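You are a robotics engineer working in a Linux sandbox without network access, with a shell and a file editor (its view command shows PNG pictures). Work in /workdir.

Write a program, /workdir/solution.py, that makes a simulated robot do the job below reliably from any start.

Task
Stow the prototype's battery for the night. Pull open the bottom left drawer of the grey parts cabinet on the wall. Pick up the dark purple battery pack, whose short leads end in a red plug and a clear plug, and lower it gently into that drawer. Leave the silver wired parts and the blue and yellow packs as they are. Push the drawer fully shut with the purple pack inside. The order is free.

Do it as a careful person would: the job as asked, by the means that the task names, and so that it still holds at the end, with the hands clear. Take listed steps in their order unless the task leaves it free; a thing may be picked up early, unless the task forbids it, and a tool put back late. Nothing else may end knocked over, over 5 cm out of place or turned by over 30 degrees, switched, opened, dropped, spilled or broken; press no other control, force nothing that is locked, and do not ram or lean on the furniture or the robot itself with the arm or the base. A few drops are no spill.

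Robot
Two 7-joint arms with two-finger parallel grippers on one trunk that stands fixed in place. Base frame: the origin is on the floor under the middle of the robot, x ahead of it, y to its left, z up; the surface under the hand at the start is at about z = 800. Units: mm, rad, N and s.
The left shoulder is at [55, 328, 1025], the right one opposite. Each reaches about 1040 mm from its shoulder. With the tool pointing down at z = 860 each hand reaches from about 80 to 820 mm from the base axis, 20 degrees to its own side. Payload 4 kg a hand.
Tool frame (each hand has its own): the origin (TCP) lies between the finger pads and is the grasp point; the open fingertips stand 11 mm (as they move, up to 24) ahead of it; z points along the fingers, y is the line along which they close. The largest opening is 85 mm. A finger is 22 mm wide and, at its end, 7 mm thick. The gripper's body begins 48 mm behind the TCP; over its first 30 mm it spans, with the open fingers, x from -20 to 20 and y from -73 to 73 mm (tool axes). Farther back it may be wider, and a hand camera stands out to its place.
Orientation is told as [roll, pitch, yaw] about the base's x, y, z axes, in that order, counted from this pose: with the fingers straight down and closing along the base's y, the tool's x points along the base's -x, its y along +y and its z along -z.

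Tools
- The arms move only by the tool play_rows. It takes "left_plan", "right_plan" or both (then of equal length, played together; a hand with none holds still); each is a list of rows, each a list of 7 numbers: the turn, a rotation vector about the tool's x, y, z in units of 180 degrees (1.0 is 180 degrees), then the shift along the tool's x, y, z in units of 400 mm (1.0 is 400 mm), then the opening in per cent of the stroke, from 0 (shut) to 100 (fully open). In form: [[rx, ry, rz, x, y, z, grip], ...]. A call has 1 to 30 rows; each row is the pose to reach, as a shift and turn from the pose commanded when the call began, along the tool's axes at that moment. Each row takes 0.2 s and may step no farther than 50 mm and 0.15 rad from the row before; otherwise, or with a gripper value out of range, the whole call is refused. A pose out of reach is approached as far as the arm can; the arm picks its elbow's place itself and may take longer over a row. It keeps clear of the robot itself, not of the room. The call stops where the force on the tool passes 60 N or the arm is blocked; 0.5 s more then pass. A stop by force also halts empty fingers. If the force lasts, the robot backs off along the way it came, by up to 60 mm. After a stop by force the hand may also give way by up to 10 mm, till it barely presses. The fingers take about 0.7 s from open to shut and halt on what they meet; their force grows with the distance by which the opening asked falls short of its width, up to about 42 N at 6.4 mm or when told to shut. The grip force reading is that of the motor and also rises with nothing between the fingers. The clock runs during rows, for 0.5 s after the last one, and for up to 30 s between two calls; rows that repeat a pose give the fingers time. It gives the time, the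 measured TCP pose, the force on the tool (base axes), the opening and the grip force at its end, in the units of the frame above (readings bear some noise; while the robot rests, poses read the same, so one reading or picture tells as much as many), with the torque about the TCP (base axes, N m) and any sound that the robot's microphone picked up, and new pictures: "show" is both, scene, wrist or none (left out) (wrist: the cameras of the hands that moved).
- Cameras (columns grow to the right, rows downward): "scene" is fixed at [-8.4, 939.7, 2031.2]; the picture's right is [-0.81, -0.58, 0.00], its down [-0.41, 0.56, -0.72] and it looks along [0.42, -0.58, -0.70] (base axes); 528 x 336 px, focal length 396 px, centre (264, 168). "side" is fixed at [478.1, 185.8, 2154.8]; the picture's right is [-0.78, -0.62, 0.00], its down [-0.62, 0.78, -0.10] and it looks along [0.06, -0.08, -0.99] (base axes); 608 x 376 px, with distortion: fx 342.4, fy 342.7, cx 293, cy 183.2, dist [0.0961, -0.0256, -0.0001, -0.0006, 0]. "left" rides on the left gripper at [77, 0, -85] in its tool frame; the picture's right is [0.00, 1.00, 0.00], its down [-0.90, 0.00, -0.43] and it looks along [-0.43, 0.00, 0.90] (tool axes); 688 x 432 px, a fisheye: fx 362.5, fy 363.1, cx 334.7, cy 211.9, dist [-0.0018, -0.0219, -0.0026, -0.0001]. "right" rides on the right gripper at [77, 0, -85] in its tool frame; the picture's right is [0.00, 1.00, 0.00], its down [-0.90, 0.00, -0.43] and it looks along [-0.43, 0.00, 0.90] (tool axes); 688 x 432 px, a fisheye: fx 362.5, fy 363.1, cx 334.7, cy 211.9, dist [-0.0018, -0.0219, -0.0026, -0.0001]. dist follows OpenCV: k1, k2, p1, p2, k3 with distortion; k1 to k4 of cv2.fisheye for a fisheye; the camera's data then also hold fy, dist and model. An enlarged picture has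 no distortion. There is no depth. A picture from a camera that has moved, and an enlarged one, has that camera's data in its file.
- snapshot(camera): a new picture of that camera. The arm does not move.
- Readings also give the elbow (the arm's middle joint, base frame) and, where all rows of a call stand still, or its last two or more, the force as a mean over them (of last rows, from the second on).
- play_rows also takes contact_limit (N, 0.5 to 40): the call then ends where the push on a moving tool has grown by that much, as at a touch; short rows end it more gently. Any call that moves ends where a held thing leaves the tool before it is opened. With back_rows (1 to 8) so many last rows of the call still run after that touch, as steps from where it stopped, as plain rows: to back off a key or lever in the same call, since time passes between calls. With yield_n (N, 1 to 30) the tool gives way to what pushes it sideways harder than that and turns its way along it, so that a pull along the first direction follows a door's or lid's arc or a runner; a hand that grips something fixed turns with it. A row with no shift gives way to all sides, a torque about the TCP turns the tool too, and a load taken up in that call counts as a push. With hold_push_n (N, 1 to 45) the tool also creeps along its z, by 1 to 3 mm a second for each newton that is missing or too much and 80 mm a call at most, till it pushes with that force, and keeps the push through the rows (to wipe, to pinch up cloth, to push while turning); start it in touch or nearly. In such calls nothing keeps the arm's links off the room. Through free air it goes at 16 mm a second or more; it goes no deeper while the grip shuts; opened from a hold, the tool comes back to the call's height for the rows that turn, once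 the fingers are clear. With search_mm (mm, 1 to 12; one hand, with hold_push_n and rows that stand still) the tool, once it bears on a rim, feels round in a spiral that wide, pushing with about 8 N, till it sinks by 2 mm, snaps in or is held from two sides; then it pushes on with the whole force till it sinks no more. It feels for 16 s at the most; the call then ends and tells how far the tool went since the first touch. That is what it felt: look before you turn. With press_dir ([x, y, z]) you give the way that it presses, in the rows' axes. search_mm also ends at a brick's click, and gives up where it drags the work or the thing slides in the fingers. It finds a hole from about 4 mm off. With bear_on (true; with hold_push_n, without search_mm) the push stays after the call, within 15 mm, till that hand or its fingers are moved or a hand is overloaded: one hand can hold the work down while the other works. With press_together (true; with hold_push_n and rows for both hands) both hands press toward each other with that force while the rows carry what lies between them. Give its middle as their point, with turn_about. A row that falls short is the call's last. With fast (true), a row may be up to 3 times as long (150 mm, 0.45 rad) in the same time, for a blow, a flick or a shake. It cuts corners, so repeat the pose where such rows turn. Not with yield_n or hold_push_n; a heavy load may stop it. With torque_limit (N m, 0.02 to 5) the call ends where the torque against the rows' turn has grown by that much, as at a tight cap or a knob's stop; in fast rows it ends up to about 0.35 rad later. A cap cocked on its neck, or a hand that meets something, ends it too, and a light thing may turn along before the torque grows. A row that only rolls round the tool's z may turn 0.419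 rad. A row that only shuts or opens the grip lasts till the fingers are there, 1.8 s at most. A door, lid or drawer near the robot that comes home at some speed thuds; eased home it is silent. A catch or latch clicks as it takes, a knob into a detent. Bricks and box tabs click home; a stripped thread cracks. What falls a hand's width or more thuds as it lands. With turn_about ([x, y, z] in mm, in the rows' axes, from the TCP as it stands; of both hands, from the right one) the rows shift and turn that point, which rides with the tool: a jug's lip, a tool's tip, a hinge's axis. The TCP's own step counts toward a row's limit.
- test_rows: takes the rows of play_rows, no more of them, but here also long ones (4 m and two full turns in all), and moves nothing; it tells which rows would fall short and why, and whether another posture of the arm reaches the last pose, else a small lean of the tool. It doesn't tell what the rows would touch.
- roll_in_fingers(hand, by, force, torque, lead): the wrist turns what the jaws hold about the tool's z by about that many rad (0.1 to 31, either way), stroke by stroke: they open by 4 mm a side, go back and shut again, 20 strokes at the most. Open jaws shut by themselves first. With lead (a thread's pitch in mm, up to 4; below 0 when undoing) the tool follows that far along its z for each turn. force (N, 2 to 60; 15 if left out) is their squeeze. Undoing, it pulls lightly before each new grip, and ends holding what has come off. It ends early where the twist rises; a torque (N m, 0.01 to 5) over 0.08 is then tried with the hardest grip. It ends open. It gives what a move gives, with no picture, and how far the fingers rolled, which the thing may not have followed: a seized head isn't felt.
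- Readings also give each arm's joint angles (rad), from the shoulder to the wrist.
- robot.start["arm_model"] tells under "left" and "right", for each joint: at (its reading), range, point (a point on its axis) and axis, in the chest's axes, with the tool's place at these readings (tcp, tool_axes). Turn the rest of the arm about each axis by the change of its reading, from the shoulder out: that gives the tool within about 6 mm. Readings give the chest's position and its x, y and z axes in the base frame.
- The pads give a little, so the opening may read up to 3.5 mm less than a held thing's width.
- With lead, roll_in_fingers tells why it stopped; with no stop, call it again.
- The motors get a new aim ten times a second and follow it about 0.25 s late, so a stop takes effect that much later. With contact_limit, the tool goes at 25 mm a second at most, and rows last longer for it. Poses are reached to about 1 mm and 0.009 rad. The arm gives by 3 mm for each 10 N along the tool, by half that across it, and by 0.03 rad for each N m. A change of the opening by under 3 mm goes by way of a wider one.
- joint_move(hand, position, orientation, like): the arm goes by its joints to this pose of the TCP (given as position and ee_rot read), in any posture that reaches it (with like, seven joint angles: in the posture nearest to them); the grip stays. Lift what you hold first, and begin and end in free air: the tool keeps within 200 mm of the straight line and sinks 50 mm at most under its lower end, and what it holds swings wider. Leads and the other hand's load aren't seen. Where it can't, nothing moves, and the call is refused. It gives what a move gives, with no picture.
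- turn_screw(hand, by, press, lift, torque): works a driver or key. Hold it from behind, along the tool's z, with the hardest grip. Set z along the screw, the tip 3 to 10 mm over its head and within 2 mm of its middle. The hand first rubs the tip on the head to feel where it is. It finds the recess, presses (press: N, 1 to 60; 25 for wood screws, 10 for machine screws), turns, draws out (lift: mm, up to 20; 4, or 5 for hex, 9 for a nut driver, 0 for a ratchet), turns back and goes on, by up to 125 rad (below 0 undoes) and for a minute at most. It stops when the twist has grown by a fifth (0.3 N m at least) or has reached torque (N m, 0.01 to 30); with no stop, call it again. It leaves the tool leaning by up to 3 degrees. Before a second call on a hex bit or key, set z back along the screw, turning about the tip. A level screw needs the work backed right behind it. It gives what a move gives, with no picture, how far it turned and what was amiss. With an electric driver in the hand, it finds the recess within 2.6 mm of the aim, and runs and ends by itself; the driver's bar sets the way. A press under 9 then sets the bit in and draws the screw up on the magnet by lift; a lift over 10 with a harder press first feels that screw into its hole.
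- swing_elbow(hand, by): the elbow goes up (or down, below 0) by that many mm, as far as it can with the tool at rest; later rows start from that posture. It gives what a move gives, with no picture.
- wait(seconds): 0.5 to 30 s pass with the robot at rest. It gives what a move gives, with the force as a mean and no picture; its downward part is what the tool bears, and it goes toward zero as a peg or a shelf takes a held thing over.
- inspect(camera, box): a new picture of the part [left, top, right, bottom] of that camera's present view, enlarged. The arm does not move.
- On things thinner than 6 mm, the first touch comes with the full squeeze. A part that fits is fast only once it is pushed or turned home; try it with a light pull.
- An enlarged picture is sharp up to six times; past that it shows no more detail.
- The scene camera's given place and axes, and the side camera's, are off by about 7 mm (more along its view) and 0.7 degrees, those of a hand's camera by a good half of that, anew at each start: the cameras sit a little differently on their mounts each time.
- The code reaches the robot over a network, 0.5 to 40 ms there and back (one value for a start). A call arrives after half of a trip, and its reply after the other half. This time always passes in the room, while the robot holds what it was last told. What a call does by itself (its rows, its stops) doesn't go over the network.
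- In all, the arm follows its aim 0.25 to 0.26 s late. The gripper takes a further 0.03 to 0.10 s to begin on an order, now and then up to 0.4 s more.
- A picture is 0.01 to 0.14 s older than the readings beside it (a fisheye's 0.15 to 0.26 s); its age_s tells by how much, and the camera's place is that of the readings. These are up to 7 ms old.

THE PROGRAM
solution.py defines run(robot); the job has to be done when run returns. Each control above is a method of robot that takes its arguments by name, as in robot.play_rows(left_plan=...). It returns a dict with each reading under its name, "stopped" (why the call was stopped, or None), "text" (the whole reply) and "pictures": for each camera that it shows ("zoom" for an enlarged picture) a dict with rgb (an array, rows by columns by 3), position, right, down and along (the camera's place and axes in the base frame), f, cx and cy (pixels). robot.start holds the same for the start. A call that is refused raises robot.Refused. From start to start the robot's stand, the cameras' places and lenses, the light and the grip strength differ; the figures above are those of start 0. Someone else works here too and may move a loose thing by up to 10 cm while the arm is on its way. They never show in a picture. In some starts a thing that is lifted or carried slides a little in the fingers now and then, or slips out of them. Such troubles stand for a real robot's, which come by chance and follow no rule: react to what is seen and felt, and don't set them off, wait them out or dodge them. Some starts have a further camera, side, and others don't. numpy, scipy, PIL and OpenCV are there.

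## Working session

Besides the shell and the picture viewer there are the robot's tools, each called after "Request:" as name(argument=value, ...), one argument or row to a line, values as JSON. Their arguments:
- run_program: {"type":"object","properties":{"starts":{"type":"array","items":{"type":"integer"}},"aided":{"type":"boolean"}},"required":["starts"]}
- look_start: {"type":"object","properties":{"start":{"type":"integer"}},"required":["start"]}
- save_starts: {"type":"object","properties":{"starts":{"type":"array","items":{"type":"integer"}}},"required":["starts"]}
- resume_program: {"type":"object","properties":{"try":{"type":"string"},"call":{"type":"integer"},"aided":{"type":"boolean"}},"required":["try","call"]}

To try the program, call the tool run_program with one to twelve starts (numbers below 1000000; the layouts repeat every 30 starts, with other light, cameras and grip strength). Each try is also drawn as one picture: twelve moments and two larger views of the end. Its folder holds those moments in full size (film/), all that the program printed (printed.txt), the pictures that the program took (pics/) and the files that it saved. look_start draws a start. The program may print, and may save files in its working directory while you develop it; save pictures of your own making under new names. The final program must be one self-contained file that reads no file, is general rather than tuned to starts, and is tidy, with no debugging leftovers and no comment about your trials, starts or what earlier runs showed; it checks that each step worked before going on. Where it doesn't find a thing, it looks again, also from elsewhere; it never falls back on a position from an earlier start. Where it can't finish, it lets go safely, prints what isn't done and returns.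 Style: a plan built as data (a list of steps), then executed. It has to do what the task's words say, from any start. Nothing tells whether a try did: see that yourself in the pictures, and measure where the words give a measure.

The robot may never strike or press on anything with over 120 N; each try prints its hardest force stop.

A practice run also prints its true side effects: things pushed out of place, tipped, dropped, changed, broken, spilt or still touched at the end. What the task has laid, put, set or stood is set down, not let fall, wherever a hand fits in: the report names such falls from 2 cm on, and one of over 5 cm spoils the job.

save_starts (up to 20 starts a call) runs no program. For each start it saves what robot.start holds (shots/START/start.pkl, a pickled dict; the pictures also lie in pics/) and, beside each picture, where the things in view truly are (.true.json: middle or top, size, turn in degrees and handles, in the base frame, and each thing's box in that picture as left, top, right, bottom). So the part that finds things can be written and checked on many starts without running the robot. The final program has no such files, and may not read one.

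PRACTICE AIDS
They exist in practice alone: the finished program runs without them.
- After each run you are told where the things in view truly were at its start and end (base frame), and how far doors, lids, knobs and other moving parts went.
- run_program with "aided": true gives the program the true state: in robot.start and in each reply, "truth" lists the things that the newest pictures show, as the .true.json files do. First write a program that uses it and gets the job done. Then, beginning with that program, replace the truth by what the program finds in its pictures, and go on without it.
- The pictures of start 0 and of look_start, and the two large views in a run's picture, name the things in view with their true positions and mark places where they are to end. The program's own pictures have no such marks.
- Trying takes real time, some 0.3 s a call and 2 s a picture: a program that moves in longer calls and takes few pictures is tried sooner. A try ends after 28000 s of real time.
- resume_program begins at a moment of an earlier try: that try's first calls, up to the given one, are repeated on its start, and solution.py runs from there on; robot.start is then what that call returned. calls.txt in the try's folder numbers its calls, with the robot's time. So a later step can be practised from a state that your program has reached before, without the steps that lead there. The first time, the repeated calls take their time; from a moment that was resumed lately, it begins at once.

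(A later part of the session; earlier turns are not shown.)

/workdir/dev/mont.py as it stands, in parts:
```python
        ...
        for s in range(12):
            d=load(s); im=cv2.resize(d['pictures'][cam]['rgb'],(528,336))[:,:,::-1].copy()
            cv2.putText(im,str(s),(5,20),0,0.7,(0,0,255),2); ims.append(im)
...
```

View /workdir/view/m_scene.png

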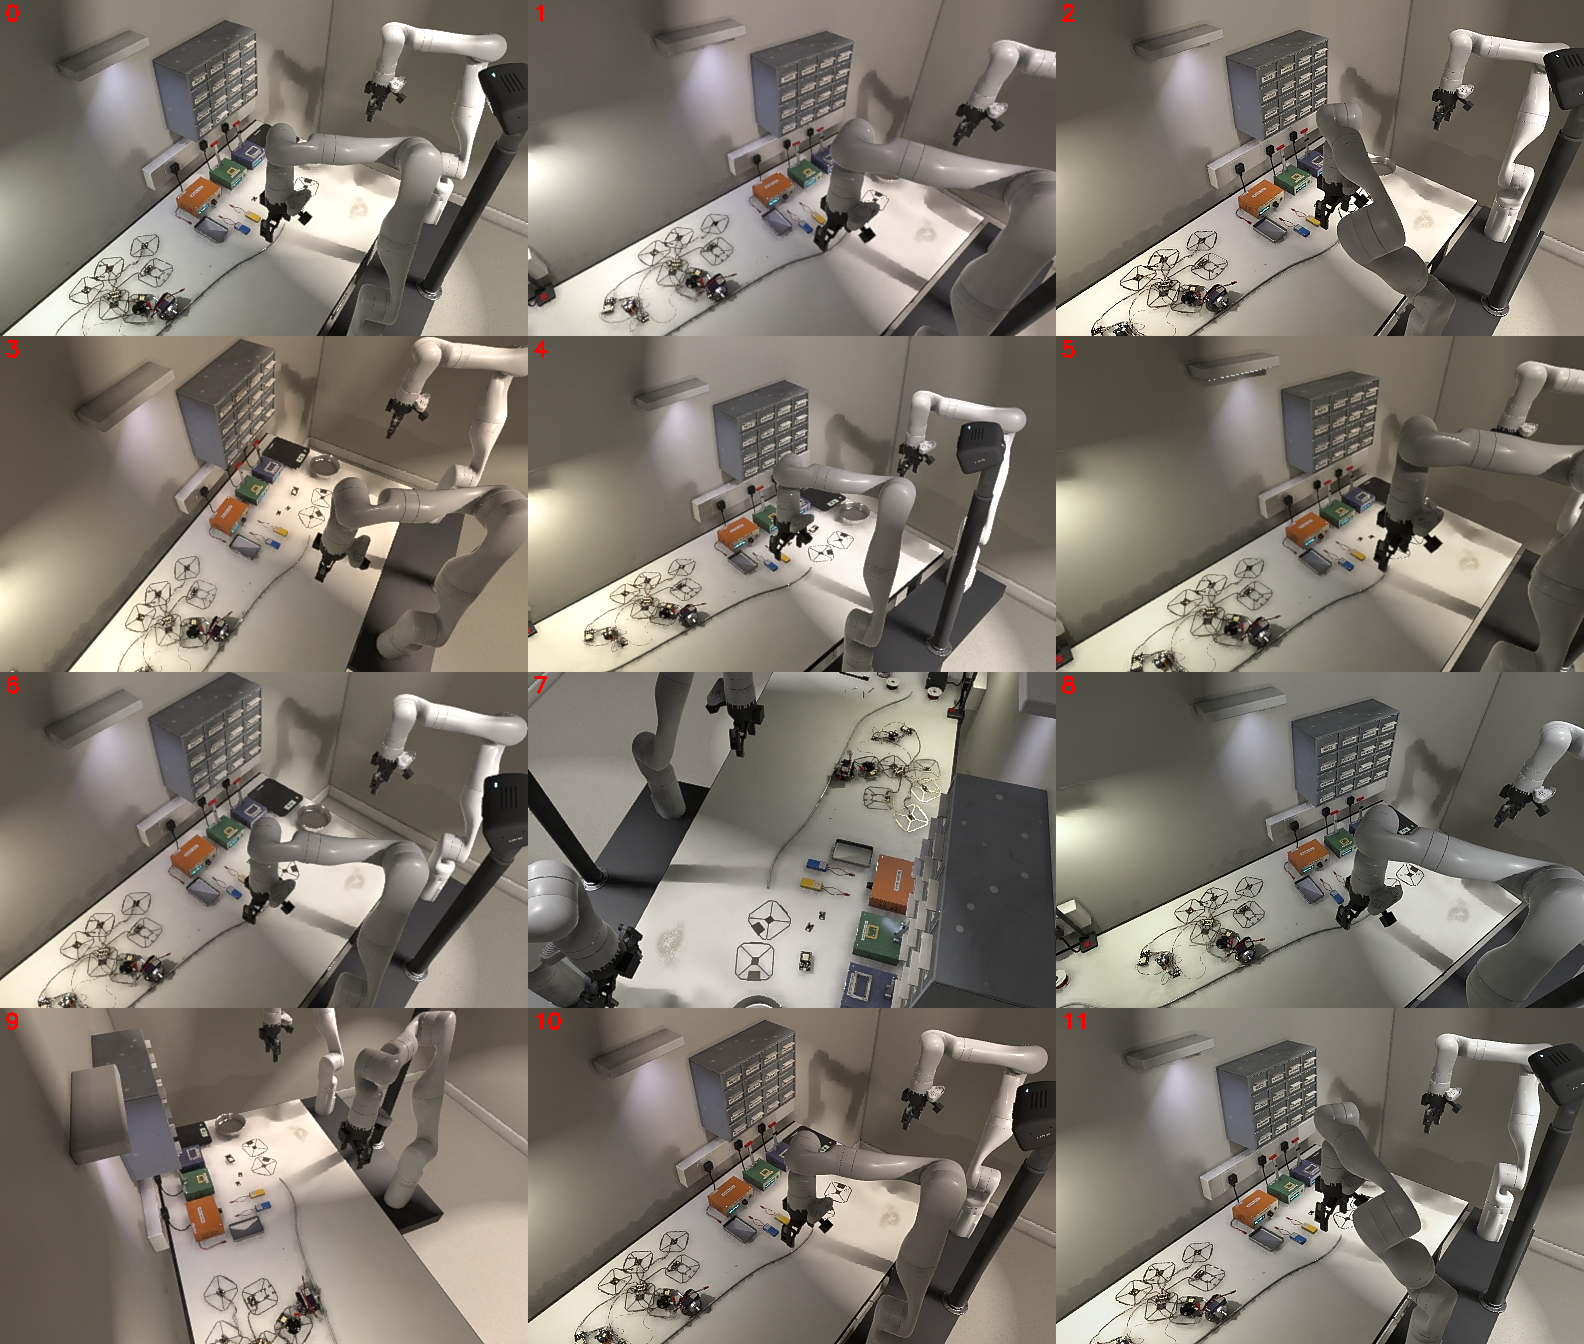

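View /workdir/view/m_left.png

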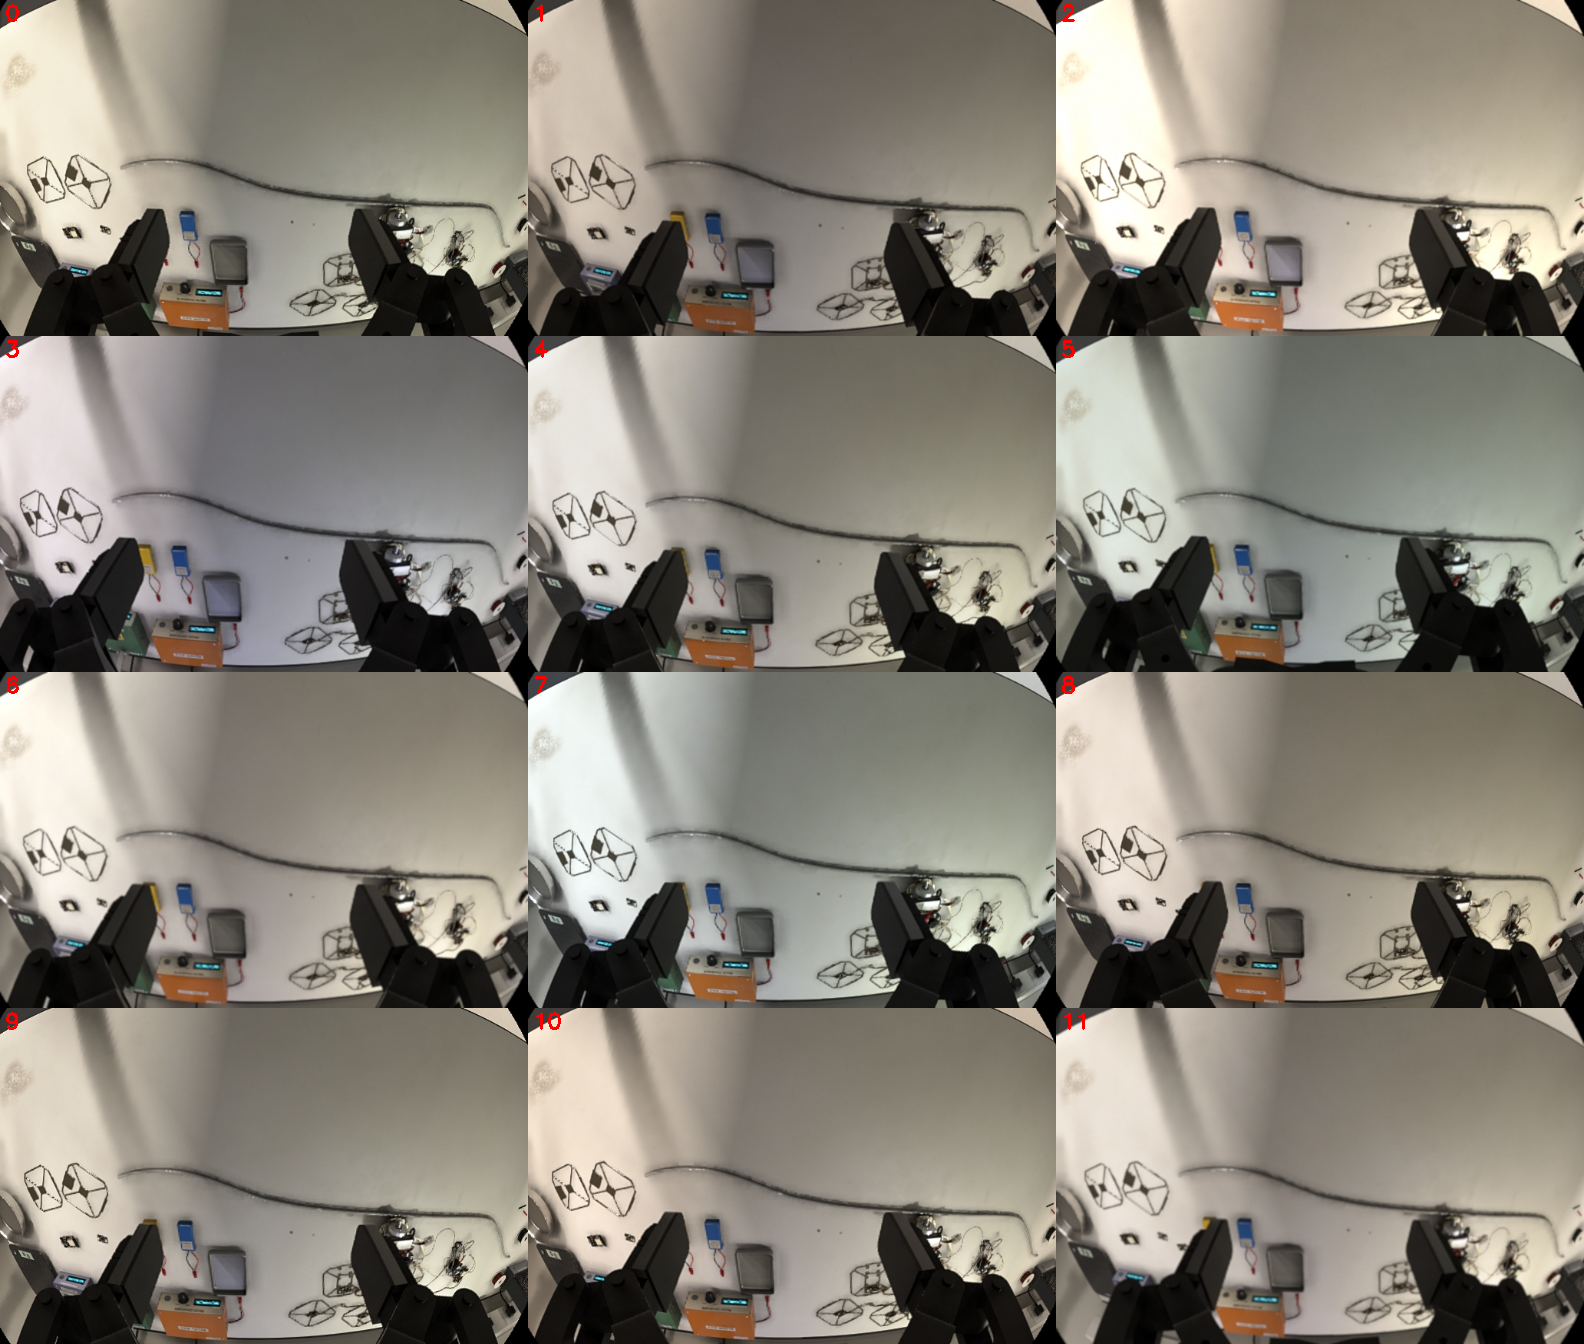

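```bash
cd /workdir; cat > dev/lib.py <<'E'
import numpy as np, cv2, pickle, time
from scipy.spatial.transform import Rotation as Rot
R0=np.diag([-1.,1.,-1.])
def rpy2R(r): return Rot.from_euler('xyz',r).as_matrix()@R0
def R2rpy(R): return Rot.from_matrix(R@R0.T).as_euler('xyz')
class Arm:
    def __init__(s,robot,hand):
        s.r=robot;s.h=hand;s.last=robot.start
        s.p=np.array(robot.start[hand+'_position'],float);s.R=rpy2R(robot.start[hand+'_ee_rot']);s.g=100
    def rows(s,p,R,g,step=45,astep=0.14):
        rv=Rot.from_matrix(s.R.T@R).as_rotvec();d=s.R.T@(np.array(p,float)-s.p)
        n=int(max(1,np.ceil(np.linalg.norm(d)/step),np.ceil(np.linalg.norm(rv)/astep)))
        return [list(rv*k/n/np.pi)+list(d*k/n/400)+[g] for k in range(1,n+1)]
    def move(s,p=None,R=None,g=None,step=45,astep=0.14,hold=0,**kw):
        p=s.p if p is None else np.array(p,float);R=s.R if R is None else R;g=s.g if g is None else g
        while True:
            rows=s.rows(p,R,g,step,astep)
            rows+= [rows[-1]]*hold
            part=rows[:30]
            o=s.r.play_rows(**{s.h+'_plan':[[float(x) for x in r] for r in part]},**kw)
            s.last=o;s.g=g
            if o['stopped']:
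                s.sync();print('STOP',o['stopped']);return o
            l=np.array(part[-1]);s.p=s.p+s.R@l[3:6]*400;s.R=s.R@Rot.from_rotvec(l[:3]*np.pi).as_matrix()
            if len(rows)<=30:return o
    def sync(s):
        s.p=np.array(s.last[s.h+'_position'],float);s.R=rpy2R(s.last[s.h+'_ee_rot'])
    def jm(s,p,R,like=None):
        kw={} if like is None else dict(like=like)
        s.last=s.r.joint_move(hand=s.h,position=[float(x) for x in p],orientation=[float(x) for x in R2rpy(R)],**kw)
        s.p=np.array(p,float);s.R=R;return s.last
    def rep(s,t=''):
        o=s.last;h=s.h
        print(t,o['time'],o[h+'_position'],o[h+'_ee_rot'],'F',o[h+'_ft_force'],'T',o[h+'_torque'],'w',o[h+'_gripper_width'],o[h+'_grip_force'],'q',o[h+'_joint angles'],'el',o[h+'_elbow'],o['stopped'])
E
cat dev/lib.py > solution.py; cat >> solution.py <<'E'
def run(robot):
    L=Arm(robot,'left');Rr=Arm(robot,'right')
    o=robot.inspect(camera='scene',box=[120,270,210,330]);print(o['text']);print({k:v for k,v in o['pictures']['zoom'].items() if k!='rgb'},o['pictures']['zoom']['rgb'].shape)
    robot.inspect(camera='scene',box=[170,80,260,150])
    robot.inspect(camera='side',box=[150,250,240,310])
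    o=L.move([560,605,1050],show='wrist');L.rep();print(o['text'])
    o=robot.inspect(camera='left',box=[250,130,420,280]);print({k:v for k,v in o['pictures']['zoom'].items() if k!='rgb'},o['pictures']['zoom']['rgb'].shape)
    L.move([600,605,930],show='wrist');L.rep()
    robot.inspect(camera='left',box=[220,80,460,280])
    L.move([600,605,960],rpy2R([0,0,1.2]),show='wrist');L.rep()
    robot.inspect(camera='left',box=[220,80,460,280])
    L.move([600,605,960],rpy2R([0,0,-1.2]),show='wrist');L.rep()
    robot.inspect(camera='left',box=[220,80,460,280])
    L.move([550,400,1150],rpy2R([0,0,0]));L.rep()
    L.move([700,130,1150],rpy2R([0,-1.2,0]),show='both');L.rep()
    L.move([780,76,1110],rpy2R([0,-1.57,0]),show='both');L.rep()
    robot.inspect(camera='left',box=[220,80,460,280])
    L.move([780,76,1180],rpy2R([0,-0.6,0]),show='both');L.rep()
    robot.inspect(camera='left',box=[220,80,460,280])
E
```

```text
(no output)
```

Request:
run_program(
  starts=[0],
)

```text
start 0: the program ran to its end; ended at 22 s after 17 calls; force stops 0; side effects: none; picture: runs/003_start0/film.png
truly, at the start (base frame, mm): bottom left parts cabinet drawer middle [955.0, 76.0, 1089.0], slid to 0.0 (shut 0.0, open 125.0); purple battery pack middle [619.0, 605.0, 843.0], turned -88.0 degrees; bottom left parts cabinet drawer inside top [956.0, 76.0, 1072.0], turned -90.0 degrees; parts dish middle [600.0, -295.0, 821.0], turned -90.0 degrees; bare spare frame middle [534.0, -130.0, 801.0], turned -20.0 degrees; red battery plug middle [608.0, 541.0, 846.0], turned 162.0 degrees; blue spare pack middle [620.0, 205.0, 808.0], turned 0.0 degrees
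truly, at the end (base frame, mm): bottom left parts cabinet drawer middle [955.0, 76.0, 1089.0], slid to 0.0 (shut 0.0, open 125.0); purple battery pack middle [619.0, 605.0, 843.0], turned -88.0 degrees; bottom left parts cabinet drawer inside top [956.0, 76.0, 1072.0], turned -90.0 degrees; third second parts cabinet drawer middle [955.0, -21.0, 1162.0], slid to 0.0 (shut 0.0, open 125.0); second second parts cabinet drawer middle [955.0, -21.0, 1235.0], slid to 0.0 (shut 0.0, open 125.0); third left parts cabinet drawer middle [955.0, 76.0, 1162.0], slid to 0.0 (shut 0.0, open 125.0); block battery middle [956.0, -22.0, 1242.0], turned -90.0 degrees; spare distance sensor middle [936.0, -21.0, 1074.0], turned -94.0 degrees; second left parts cabinet drawer middle [955.0, 76.0, 1235.0], slid to 0.0 (shut 0.0, open 125.0); block battery middle [956.0, 75.0, 1242.0], turned -90.0 degrees; bottom second parts cabinet drawer middle [955.0, -21.0, 1089.0], slid to 0.0 (shut 0.0, open 125.0); top second parts cabinet drawer middle [955.0, -21.0, 1308.0], slid to 0.0 (shut 0.0, open 125.0); third third parts cabinet drawer middle [955.0, -118.0, 1162.0], slid to 0.0 (shut 0.0, open 125.0); top left parts cabinet drawer middle [955.0, 76.0, 1308.0], slid to 0.0 (shut 0.0, open 125.0); second third parts cabinet drawer middle [955.0, -118.0, 1235.0], slid to 0.0 (shut 0.0, open 125.0); block battery middle [956.0, -119.0, 1242.0], turned -90.0 degrees
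truly, parts that move: bottom left parts cabinet drawer slides from 0 (shut) to 125 (open) mm: 0 at the start, 0 to 0 on the way, 0 at the end; third left parts cabinet drawer slides from 0 (shut) to 125 (open) mm: 0 at the start, 0 to 0 on the way, 0 at the end; second left parts cabinet drawer slides from 0 (shut) to 125 (open) mm: 0 at the start, 0 to 0 on the way, 0 at the end; third second parts cabinet drawer slides from 0 (shut) to 125 (open) mm: 0 at the start, 0 to 0 on the way, 0 at the end; bottom second parts cabinet drawer slides from 0 (shut) to 125 (open) mm: 0 at the start, 0 to 0 on the way, 0 at the end; second second parts cabinet drawer slides from 0 (shut) to 125 (open) mm: 0 at the start, 0 to 0 on the way, 0 at the end; sensor tester press arm turns from 0 (shut) to 100 (open) degrees: 100 at the start, 100 to 100 on the way, 100 at the end; top left parts cabinet drawer slides from 0 (shut) to 125 (open) mm: 0 at the start, 0 to 0 on the way, 0 at the end

time: 2.9
left_position: [529.9, 559.6, 1063.2]
left_ee_rot: [0.0, -0.002, -0.001]
left_ft_force: [-0.4, 0.2, -0.3]
left_torque: [-0.01, -0.01, 0.01]
left_gripper_width: 85.1
left_grip_force: 0.1
left_joint angles: [-3.063, -0.925, -1.499, 1.082, -1.007, 1.909, -2.014]
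left_elbow: [393.7, 293.0, 1274.3]
left hand out of reach, approached as far as the arm can: row 7 (row 7: joint 1 at its end (1 is at the shoulder); short by 14.0 mm and 0.0 rad)
right_position: [373.6, -335.4, 1129.3]
right_ee_rot: [0.0, 0.0, 0.0]
right_ft_force: [0.1, 0.4, 0.3]
right_torque: [0.02, 0.01, -0.03]
right_gripper_width: 85.2
right_grip_force: 0.0
right_joint angles: [-1.229, 0.44, -1.775, 1.567, 0.433, 1.66, 2.615]
right_elbow: [104.7, -497.6, 1410.2]
left joints allow a turn about the tool's z of: [5.061, -1.047]
chest position: [-0.1, 0.1, 1024.8]
chest axes: [[1.0, 0.0, 0.0], [0.0, 1.0, 0.0], [0.0, 0.0, 1.0]]
{'position': array([ 453.7,  559.9, 1147.4]), 'right': array([ 8.e-04,  1.e+00, -5.e-04]), 'down': array([ 9.035e-01, -5.000e-04,  4.287e-01]), 'along': array([ 4.287e-01, -9.000e-04, -9.035e-01]), 'f': 1415.4, 'cx': 342.6, 'cy': 372.6, 'age_s': 0.221} (688, 688, 3)
 4.3 [571.0, 560.4, 945.3] [0.0, -0.002, -0.001] F [0.2, 0.6, 0.2] T [0.02, -0.02, 0.05] w 85.1 0.0 q [-3.044, -1.068, -1.637, 1.196, -1.079, 1.693, -2.03] el [429.1, 284.7, 1224.5] None
 6.8 [568.6, 560.1, 970.6] [0.003, -0.005, 1.098] F [-0.1, -0.3, -0.1] T [0.01, 0.03, 0.02] w 85.1 0.1 q [-3.06, -1.21, -1.295, 1.157, -1.326, 1.95, -3.065] el [456.1, 290.5, 1167.7] None
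 11.0 [567.6, 559.0, 970.4] [0.005, 0.0, -1.309] F [0.6, -0.5, 0.1] T [0.0, -0.03, 0.01] w 85.1 0.0 q [-3.053, -0.993, -1.702, 1.166, -0.993, 1.681, -0.761] el [415.0, 284.1, 1249.8] None
 13.5 [501.6, 358.0, 1162.3] [0.009, -0.007, -0.101] F [-0.2, -0.9, -0.8] T [-0.02, 0.06, -0.02] w 85.1 0.1 q [-2.559, -0.747, -1.363, 1.086, -0.85, 2.046, -2.26] el [298.1, 160.7, 1329.1] None
 16.0 [618.9, 74.7, 1159.7] [0.01, -1.203, -0.115] F [-0.2, 0.3, 0.5] T [-0.02, -0.01, -0.05] w 85.1 0.0 q [-1.595, -1.082, -1.157, 1.897, -1.794, 0.822, -2.25] el [62.0, -45.4, 1218.3] None
 17.5 [693.0, 13.5, 1119.6] [2.508, -1.569, -2.609] F [0.0, 0.0, -1.2] T [0.0, -0.01, -0.01] w 85.1 0.2 q [-1.766, -1.66, -1.107, 1.855, -2.484, 0.721, -2.323] el [132.7, -80.7, 982.5] None
 22.4 [692.5, 12.9, 1188.5] [0.0, -0.6, -0.107] F [-0.1, -0.5, 0.0] T [0.02, 0.02, 0.04] w 85.1 0.1 q [-2.587, -0.611, -3.084, 0.721, -2.937, -1.258, -0.417] el [254.6, 187.3, 1367.1] None
```

```bash
cd /workdir; ls -R runs/003_start0 | head -80; cat runs/003_start0/calls.txt; cat runs/003_start0/printed.txt | head -40
```

```text
runs/003_start0:
calls.txt
film
film.png
pics
printed.txt
solution.py

runs/003_start0/film:
00_0s.png
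01_7s.png
02_7s.png
03_13s.png
04_13s.png
05_16s.png
06_16s.png
07_18s.png
08_18s.png
09_22s.png
10_22s.png
11_22s.png

runs/003_start0/pics:
000_left.json
000_left.png
000_right.json
000_right.png
000_scene.json
000_scene.png
000_side.json
000_side.png
001_zoom.json
001_zoom.png
002_zoom.json
002_zoom.png
003_zoom.json
003_zoom.png
004_left.json
004_left.png
005_zoom.json
005_zoom.png
006_left.json
006_left.png
007_zoom.json
007_zoom.png
008_left.json
008_left.png
010_zoom.json
010_zoom.png
011_left.json
011_left.png
012_zoom.json
012_zoom.png
015_left.json
015_left.png
015_scene.json
015_scene.png
016_left.json
016_left.png
016_scene.json
016_scene.png
017_zoom.json
017_zoom.png
018_left.json
018_left.png
018_scene.json
018_scene.png
019_zoom.json
019_zoom.png
1 0.1 s inspect
2 0.2 s inspect
3 0.2 s inspect
4 2.9 s play_rows
5 3.0 s inspect
6 4.3 s play_rows
7 4.4 s inspect
8 6.8 s play_rows
9 6.8 s inspect
10 11.0 s play_rows
11 11.0 s inspect
12 13.5 s play_rows
13 16.0 s play_rows
14 17.5 s play_rows
15 17.6 s inspect
16 22.4 s play_rows
17 22.4 s inspect
5.60 times; it has an f, cx and cy of its own
{'position': array([  -8.4,  939.7, 2031.2]), 'right': array([-0.8122, -0.5833,  0.    ]), 'down': array([-0.4056,  0.5647, -0.7188]), 'along': array([ 0.4193, -0.5838, -0.6953]), 'f': 2215.7, 'cx': 818.4, 'cy': -571.2, 'age_s': 0.028} (336, 528, 3)
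 2.9 [529.9, 559.6, 1063.2] [0.0, -0.002, -0.001] F [-0.4, 0.2, -0.3] T [-0.01, -0.01, 0.01] w 85.1 0.1 q [-3.063, -0.925, -1.499, 1.082, -1.007, 1.909, -2.014] el [393.7, 293.0, 1274.3] None
time: 2.9
left_position: [529.9, 559.6, 1063.2]
left_ee_rot: [0.0, -0.002, -0.001]
left_ft_force: [-0.4, 0.2, -0.3]
left_torque: [-0.01, -0.01, 0.01]
left_gripper_width: 85.1
left_grip_force: 0.1
left_joint angles: [-3.063, -0.925, -1.499, 1.082, -1.007, 1.909, -2.014]
left_elbow: [393.7, 293.0, 1274.3]
left hand out of reach, approached as far as the arm can: row 7 (row 7: joint 1 at its end (1 is at the shoulder); short by 14.0 mm and 0.0 rad)
right_position: [373.6, -335.4, 1129.3]
right_ee_rot: [0.0, 0.0, 0.0]
right_ft_force: [0.1, 0.4, 0.3]
right_torque: [0.02, 0.01, -0.03]
right_gripper_width: 85.2
right_grip_force: 0.0
right_joint angles: [-1.229, 0.44, -1.775, 1.567, 0.433, 1.66, 2.615]
right_elbow: [104.7, -497.6, 1410.2]
left joints allow a turn about the tool's z of: [5.061, -1.047]
chest position: [-0.1, 0.1, 1024.8]
chest axes: [[1.0, 0.0, 0.0], [0.0, 1.0, 0.0], [0.0, 0.0, 1.0]]
{'position': array([ 453.7,  559.9, 1147.4]), 'right': array([ 8.e-04,  1.e+00, -5.e-04]), 'down': array([ 9.035e-01, -5.000e-04,  4.287e-01]), 'along': array([ 4.287e-01, -9.000e-04, -9.035e-01]), 'f': 1415.4, 'cx': 342.6, 'cy': 372.6, 'age_s': 0.221} (688, 688, 3)
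 4.3 [571.0, 560.4, 945.3] [0.0, -0.002, -0.001] F [0.2, 0.6, 0.2] T [0.02, -0.02, 0.05] w 85.1 0.0 q [-3.044, -1.068, -1.637, 1.196, -1.079, 1.693, -2.03] el [429.1, 284.7, 1224.5] None
 6.8 [568.6, 560.1, 970.6] [0.003, -0.005, 1.098] F [-0.1, -0.3, -0.1] T [0.01, 0.03, 0.02] w 85.1 0.1 q [-3.06, -1.21, -1.295, 1.157, -1.326, 1.95, -3.065] el [456.1, 290.5, 1167.7] None
 11.0 [567.6, 559.0, 970.4] [0.005, 0.0, -1.309] F [0.6, -0.5, 0.1] T [0.0, -0.03, 0.01] w 85.1 0.0 q [-3.053, -0.993, -1.702, 1.166, -0.993, 1.681, -0.761] el [415.0, 284.1, 1249.8] None
 13.5 [501.6, 358.0, 1162.3] [0.009, -0.007, -0.101] F [-0.2, -0.9, -0.8] T [-0.02, 0.06, -0.02] w 85.1 0.1 q [-2.559, -0.747, -1.363, 1.086, -0.85, 2.046, -2.26] el [298.1, 160.7, 1329.1] None
 16.0 [618.9, 74.7, 1159.7] [0.01, -1.203, -0.115] F [-0.2, 0.3, 0.5] T [-0.02, -0.01, -0.05] w 85.1 0.0 q [-1.595, -1.082, -1.157, 1.897, -1.794, 0.822, -2.25] el [62.0, -45.4, 1218.3] None
 17.5 [693.0, 13.5, 1119.6] [2.508, -1.569, -2.609] F [0.0, 0.0, -1.2] T [0.0, -0.01, -0.01] w 85.1 0.2 q [-1.766, -1.66, -1.107, 1.855, -2.484, 0.721, -2.323] el [132.7, -80.7, 982.5] None
 22.4 [692.5, 12.9, 1188.5] [0.0, -0.6, -0.107] F [-0.1, -0.5, 0.0] T [0.02, 0.02, 0.04] w 85.1 0.1 q [-2.587, -0.611, -3.084, 0.721, -2.937, -1.258, -0.417] el [254.6, 187.3, 1367.1] None
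```

View /workdir/runs/003_start0/film.png

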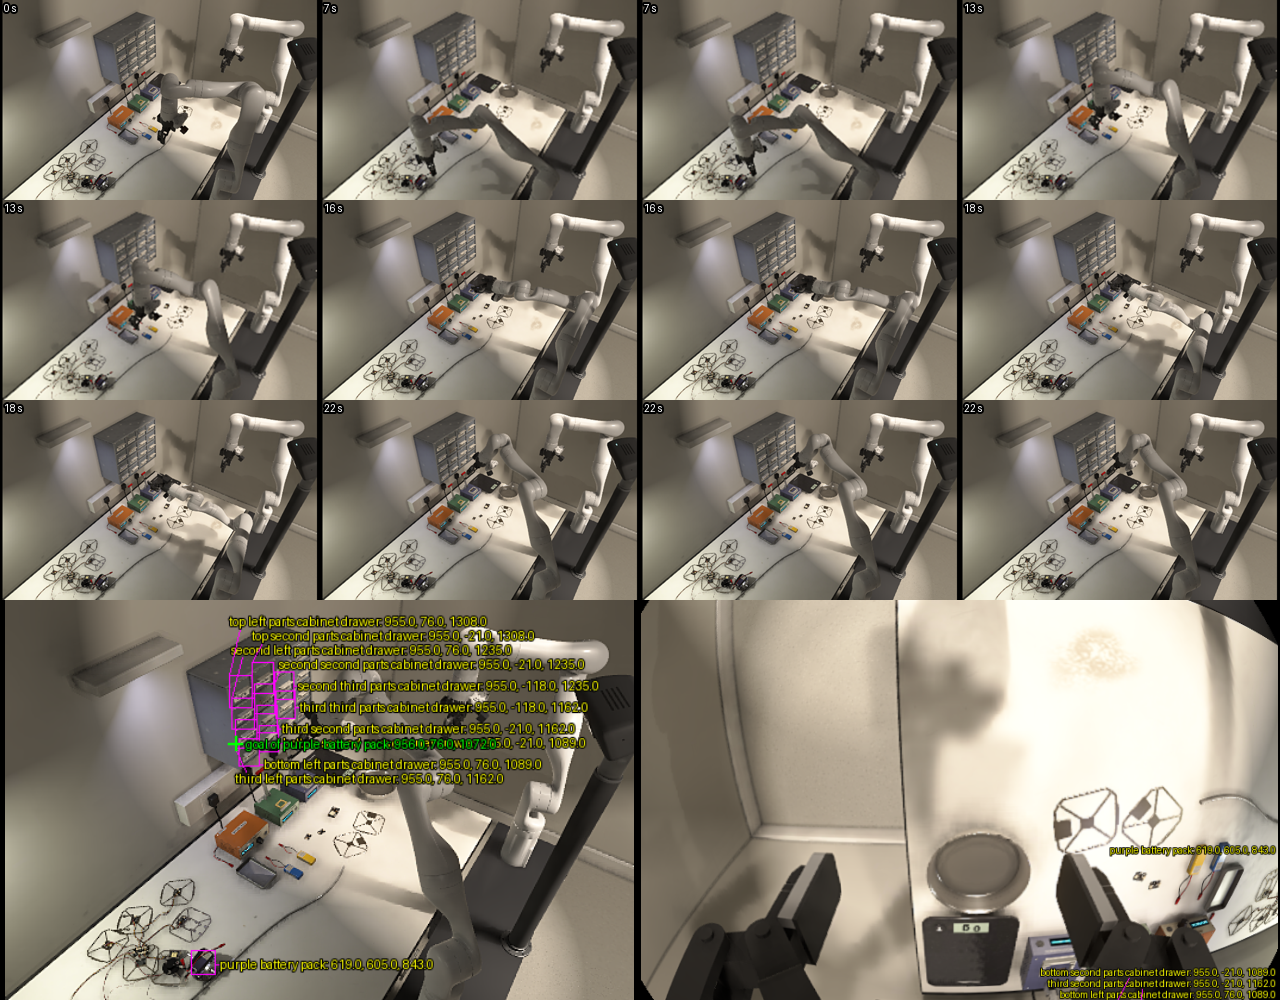

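```bash
cd /workdir; cat > dev/m.py <<'E'
import sys,cv2,numpy as np
# m.py out cols h files...
out,cols,h=sys.argv[1],int(sys.argv[2]),int(sys.argv[3])
ims=[]
for f in sys.argv[4:]:
    im=cv2.imread(f)
    if im is None: continue
    im=cv2.resize(im,(int(im.shape[1]*h/im.shape[0]),h),interpolation=cv2.INTER_AREA if im.shape[0]>h else cv2.INTER_CUBIC)
    t='/'.join(f.split('/')[-3:]).replace('/pics','').replace('.png','')
    cv2.putText(im,t,(4,14),0,0.45,(0,255,255),1);ims.append(im)
rows=[np.hstack(ims[i:i+cols]) for i in range(0,len(ims),cols)]
W=max(r.shape[1] for r in rows)
cv2.imwrite(out,np.vstack([np.pad(r,((0,0),(0,W-r.shape[1]),(0,0))) for r in rows]))
E
P=runs/003_start0/pics; python3 dev/m.py view/a.png 3 400 $P/001_zoom.png $P/002_zoom.png $P/003_zoom.png $P/004_left.png $P/005_zoom.png $P/006_left.png;  python3 dev/m.py view/b.png 2 570 $P/007_zoom.png $P/010_zoom.png $P/012_zoom.png $P/011_left.png; python3 dev/m.py view/c.png 2 500 $P/015_left.png $P/016_left.png $P/017_zoom.png $P/019_zoom.png $P/018_left.png
```

```text
(no output)
```

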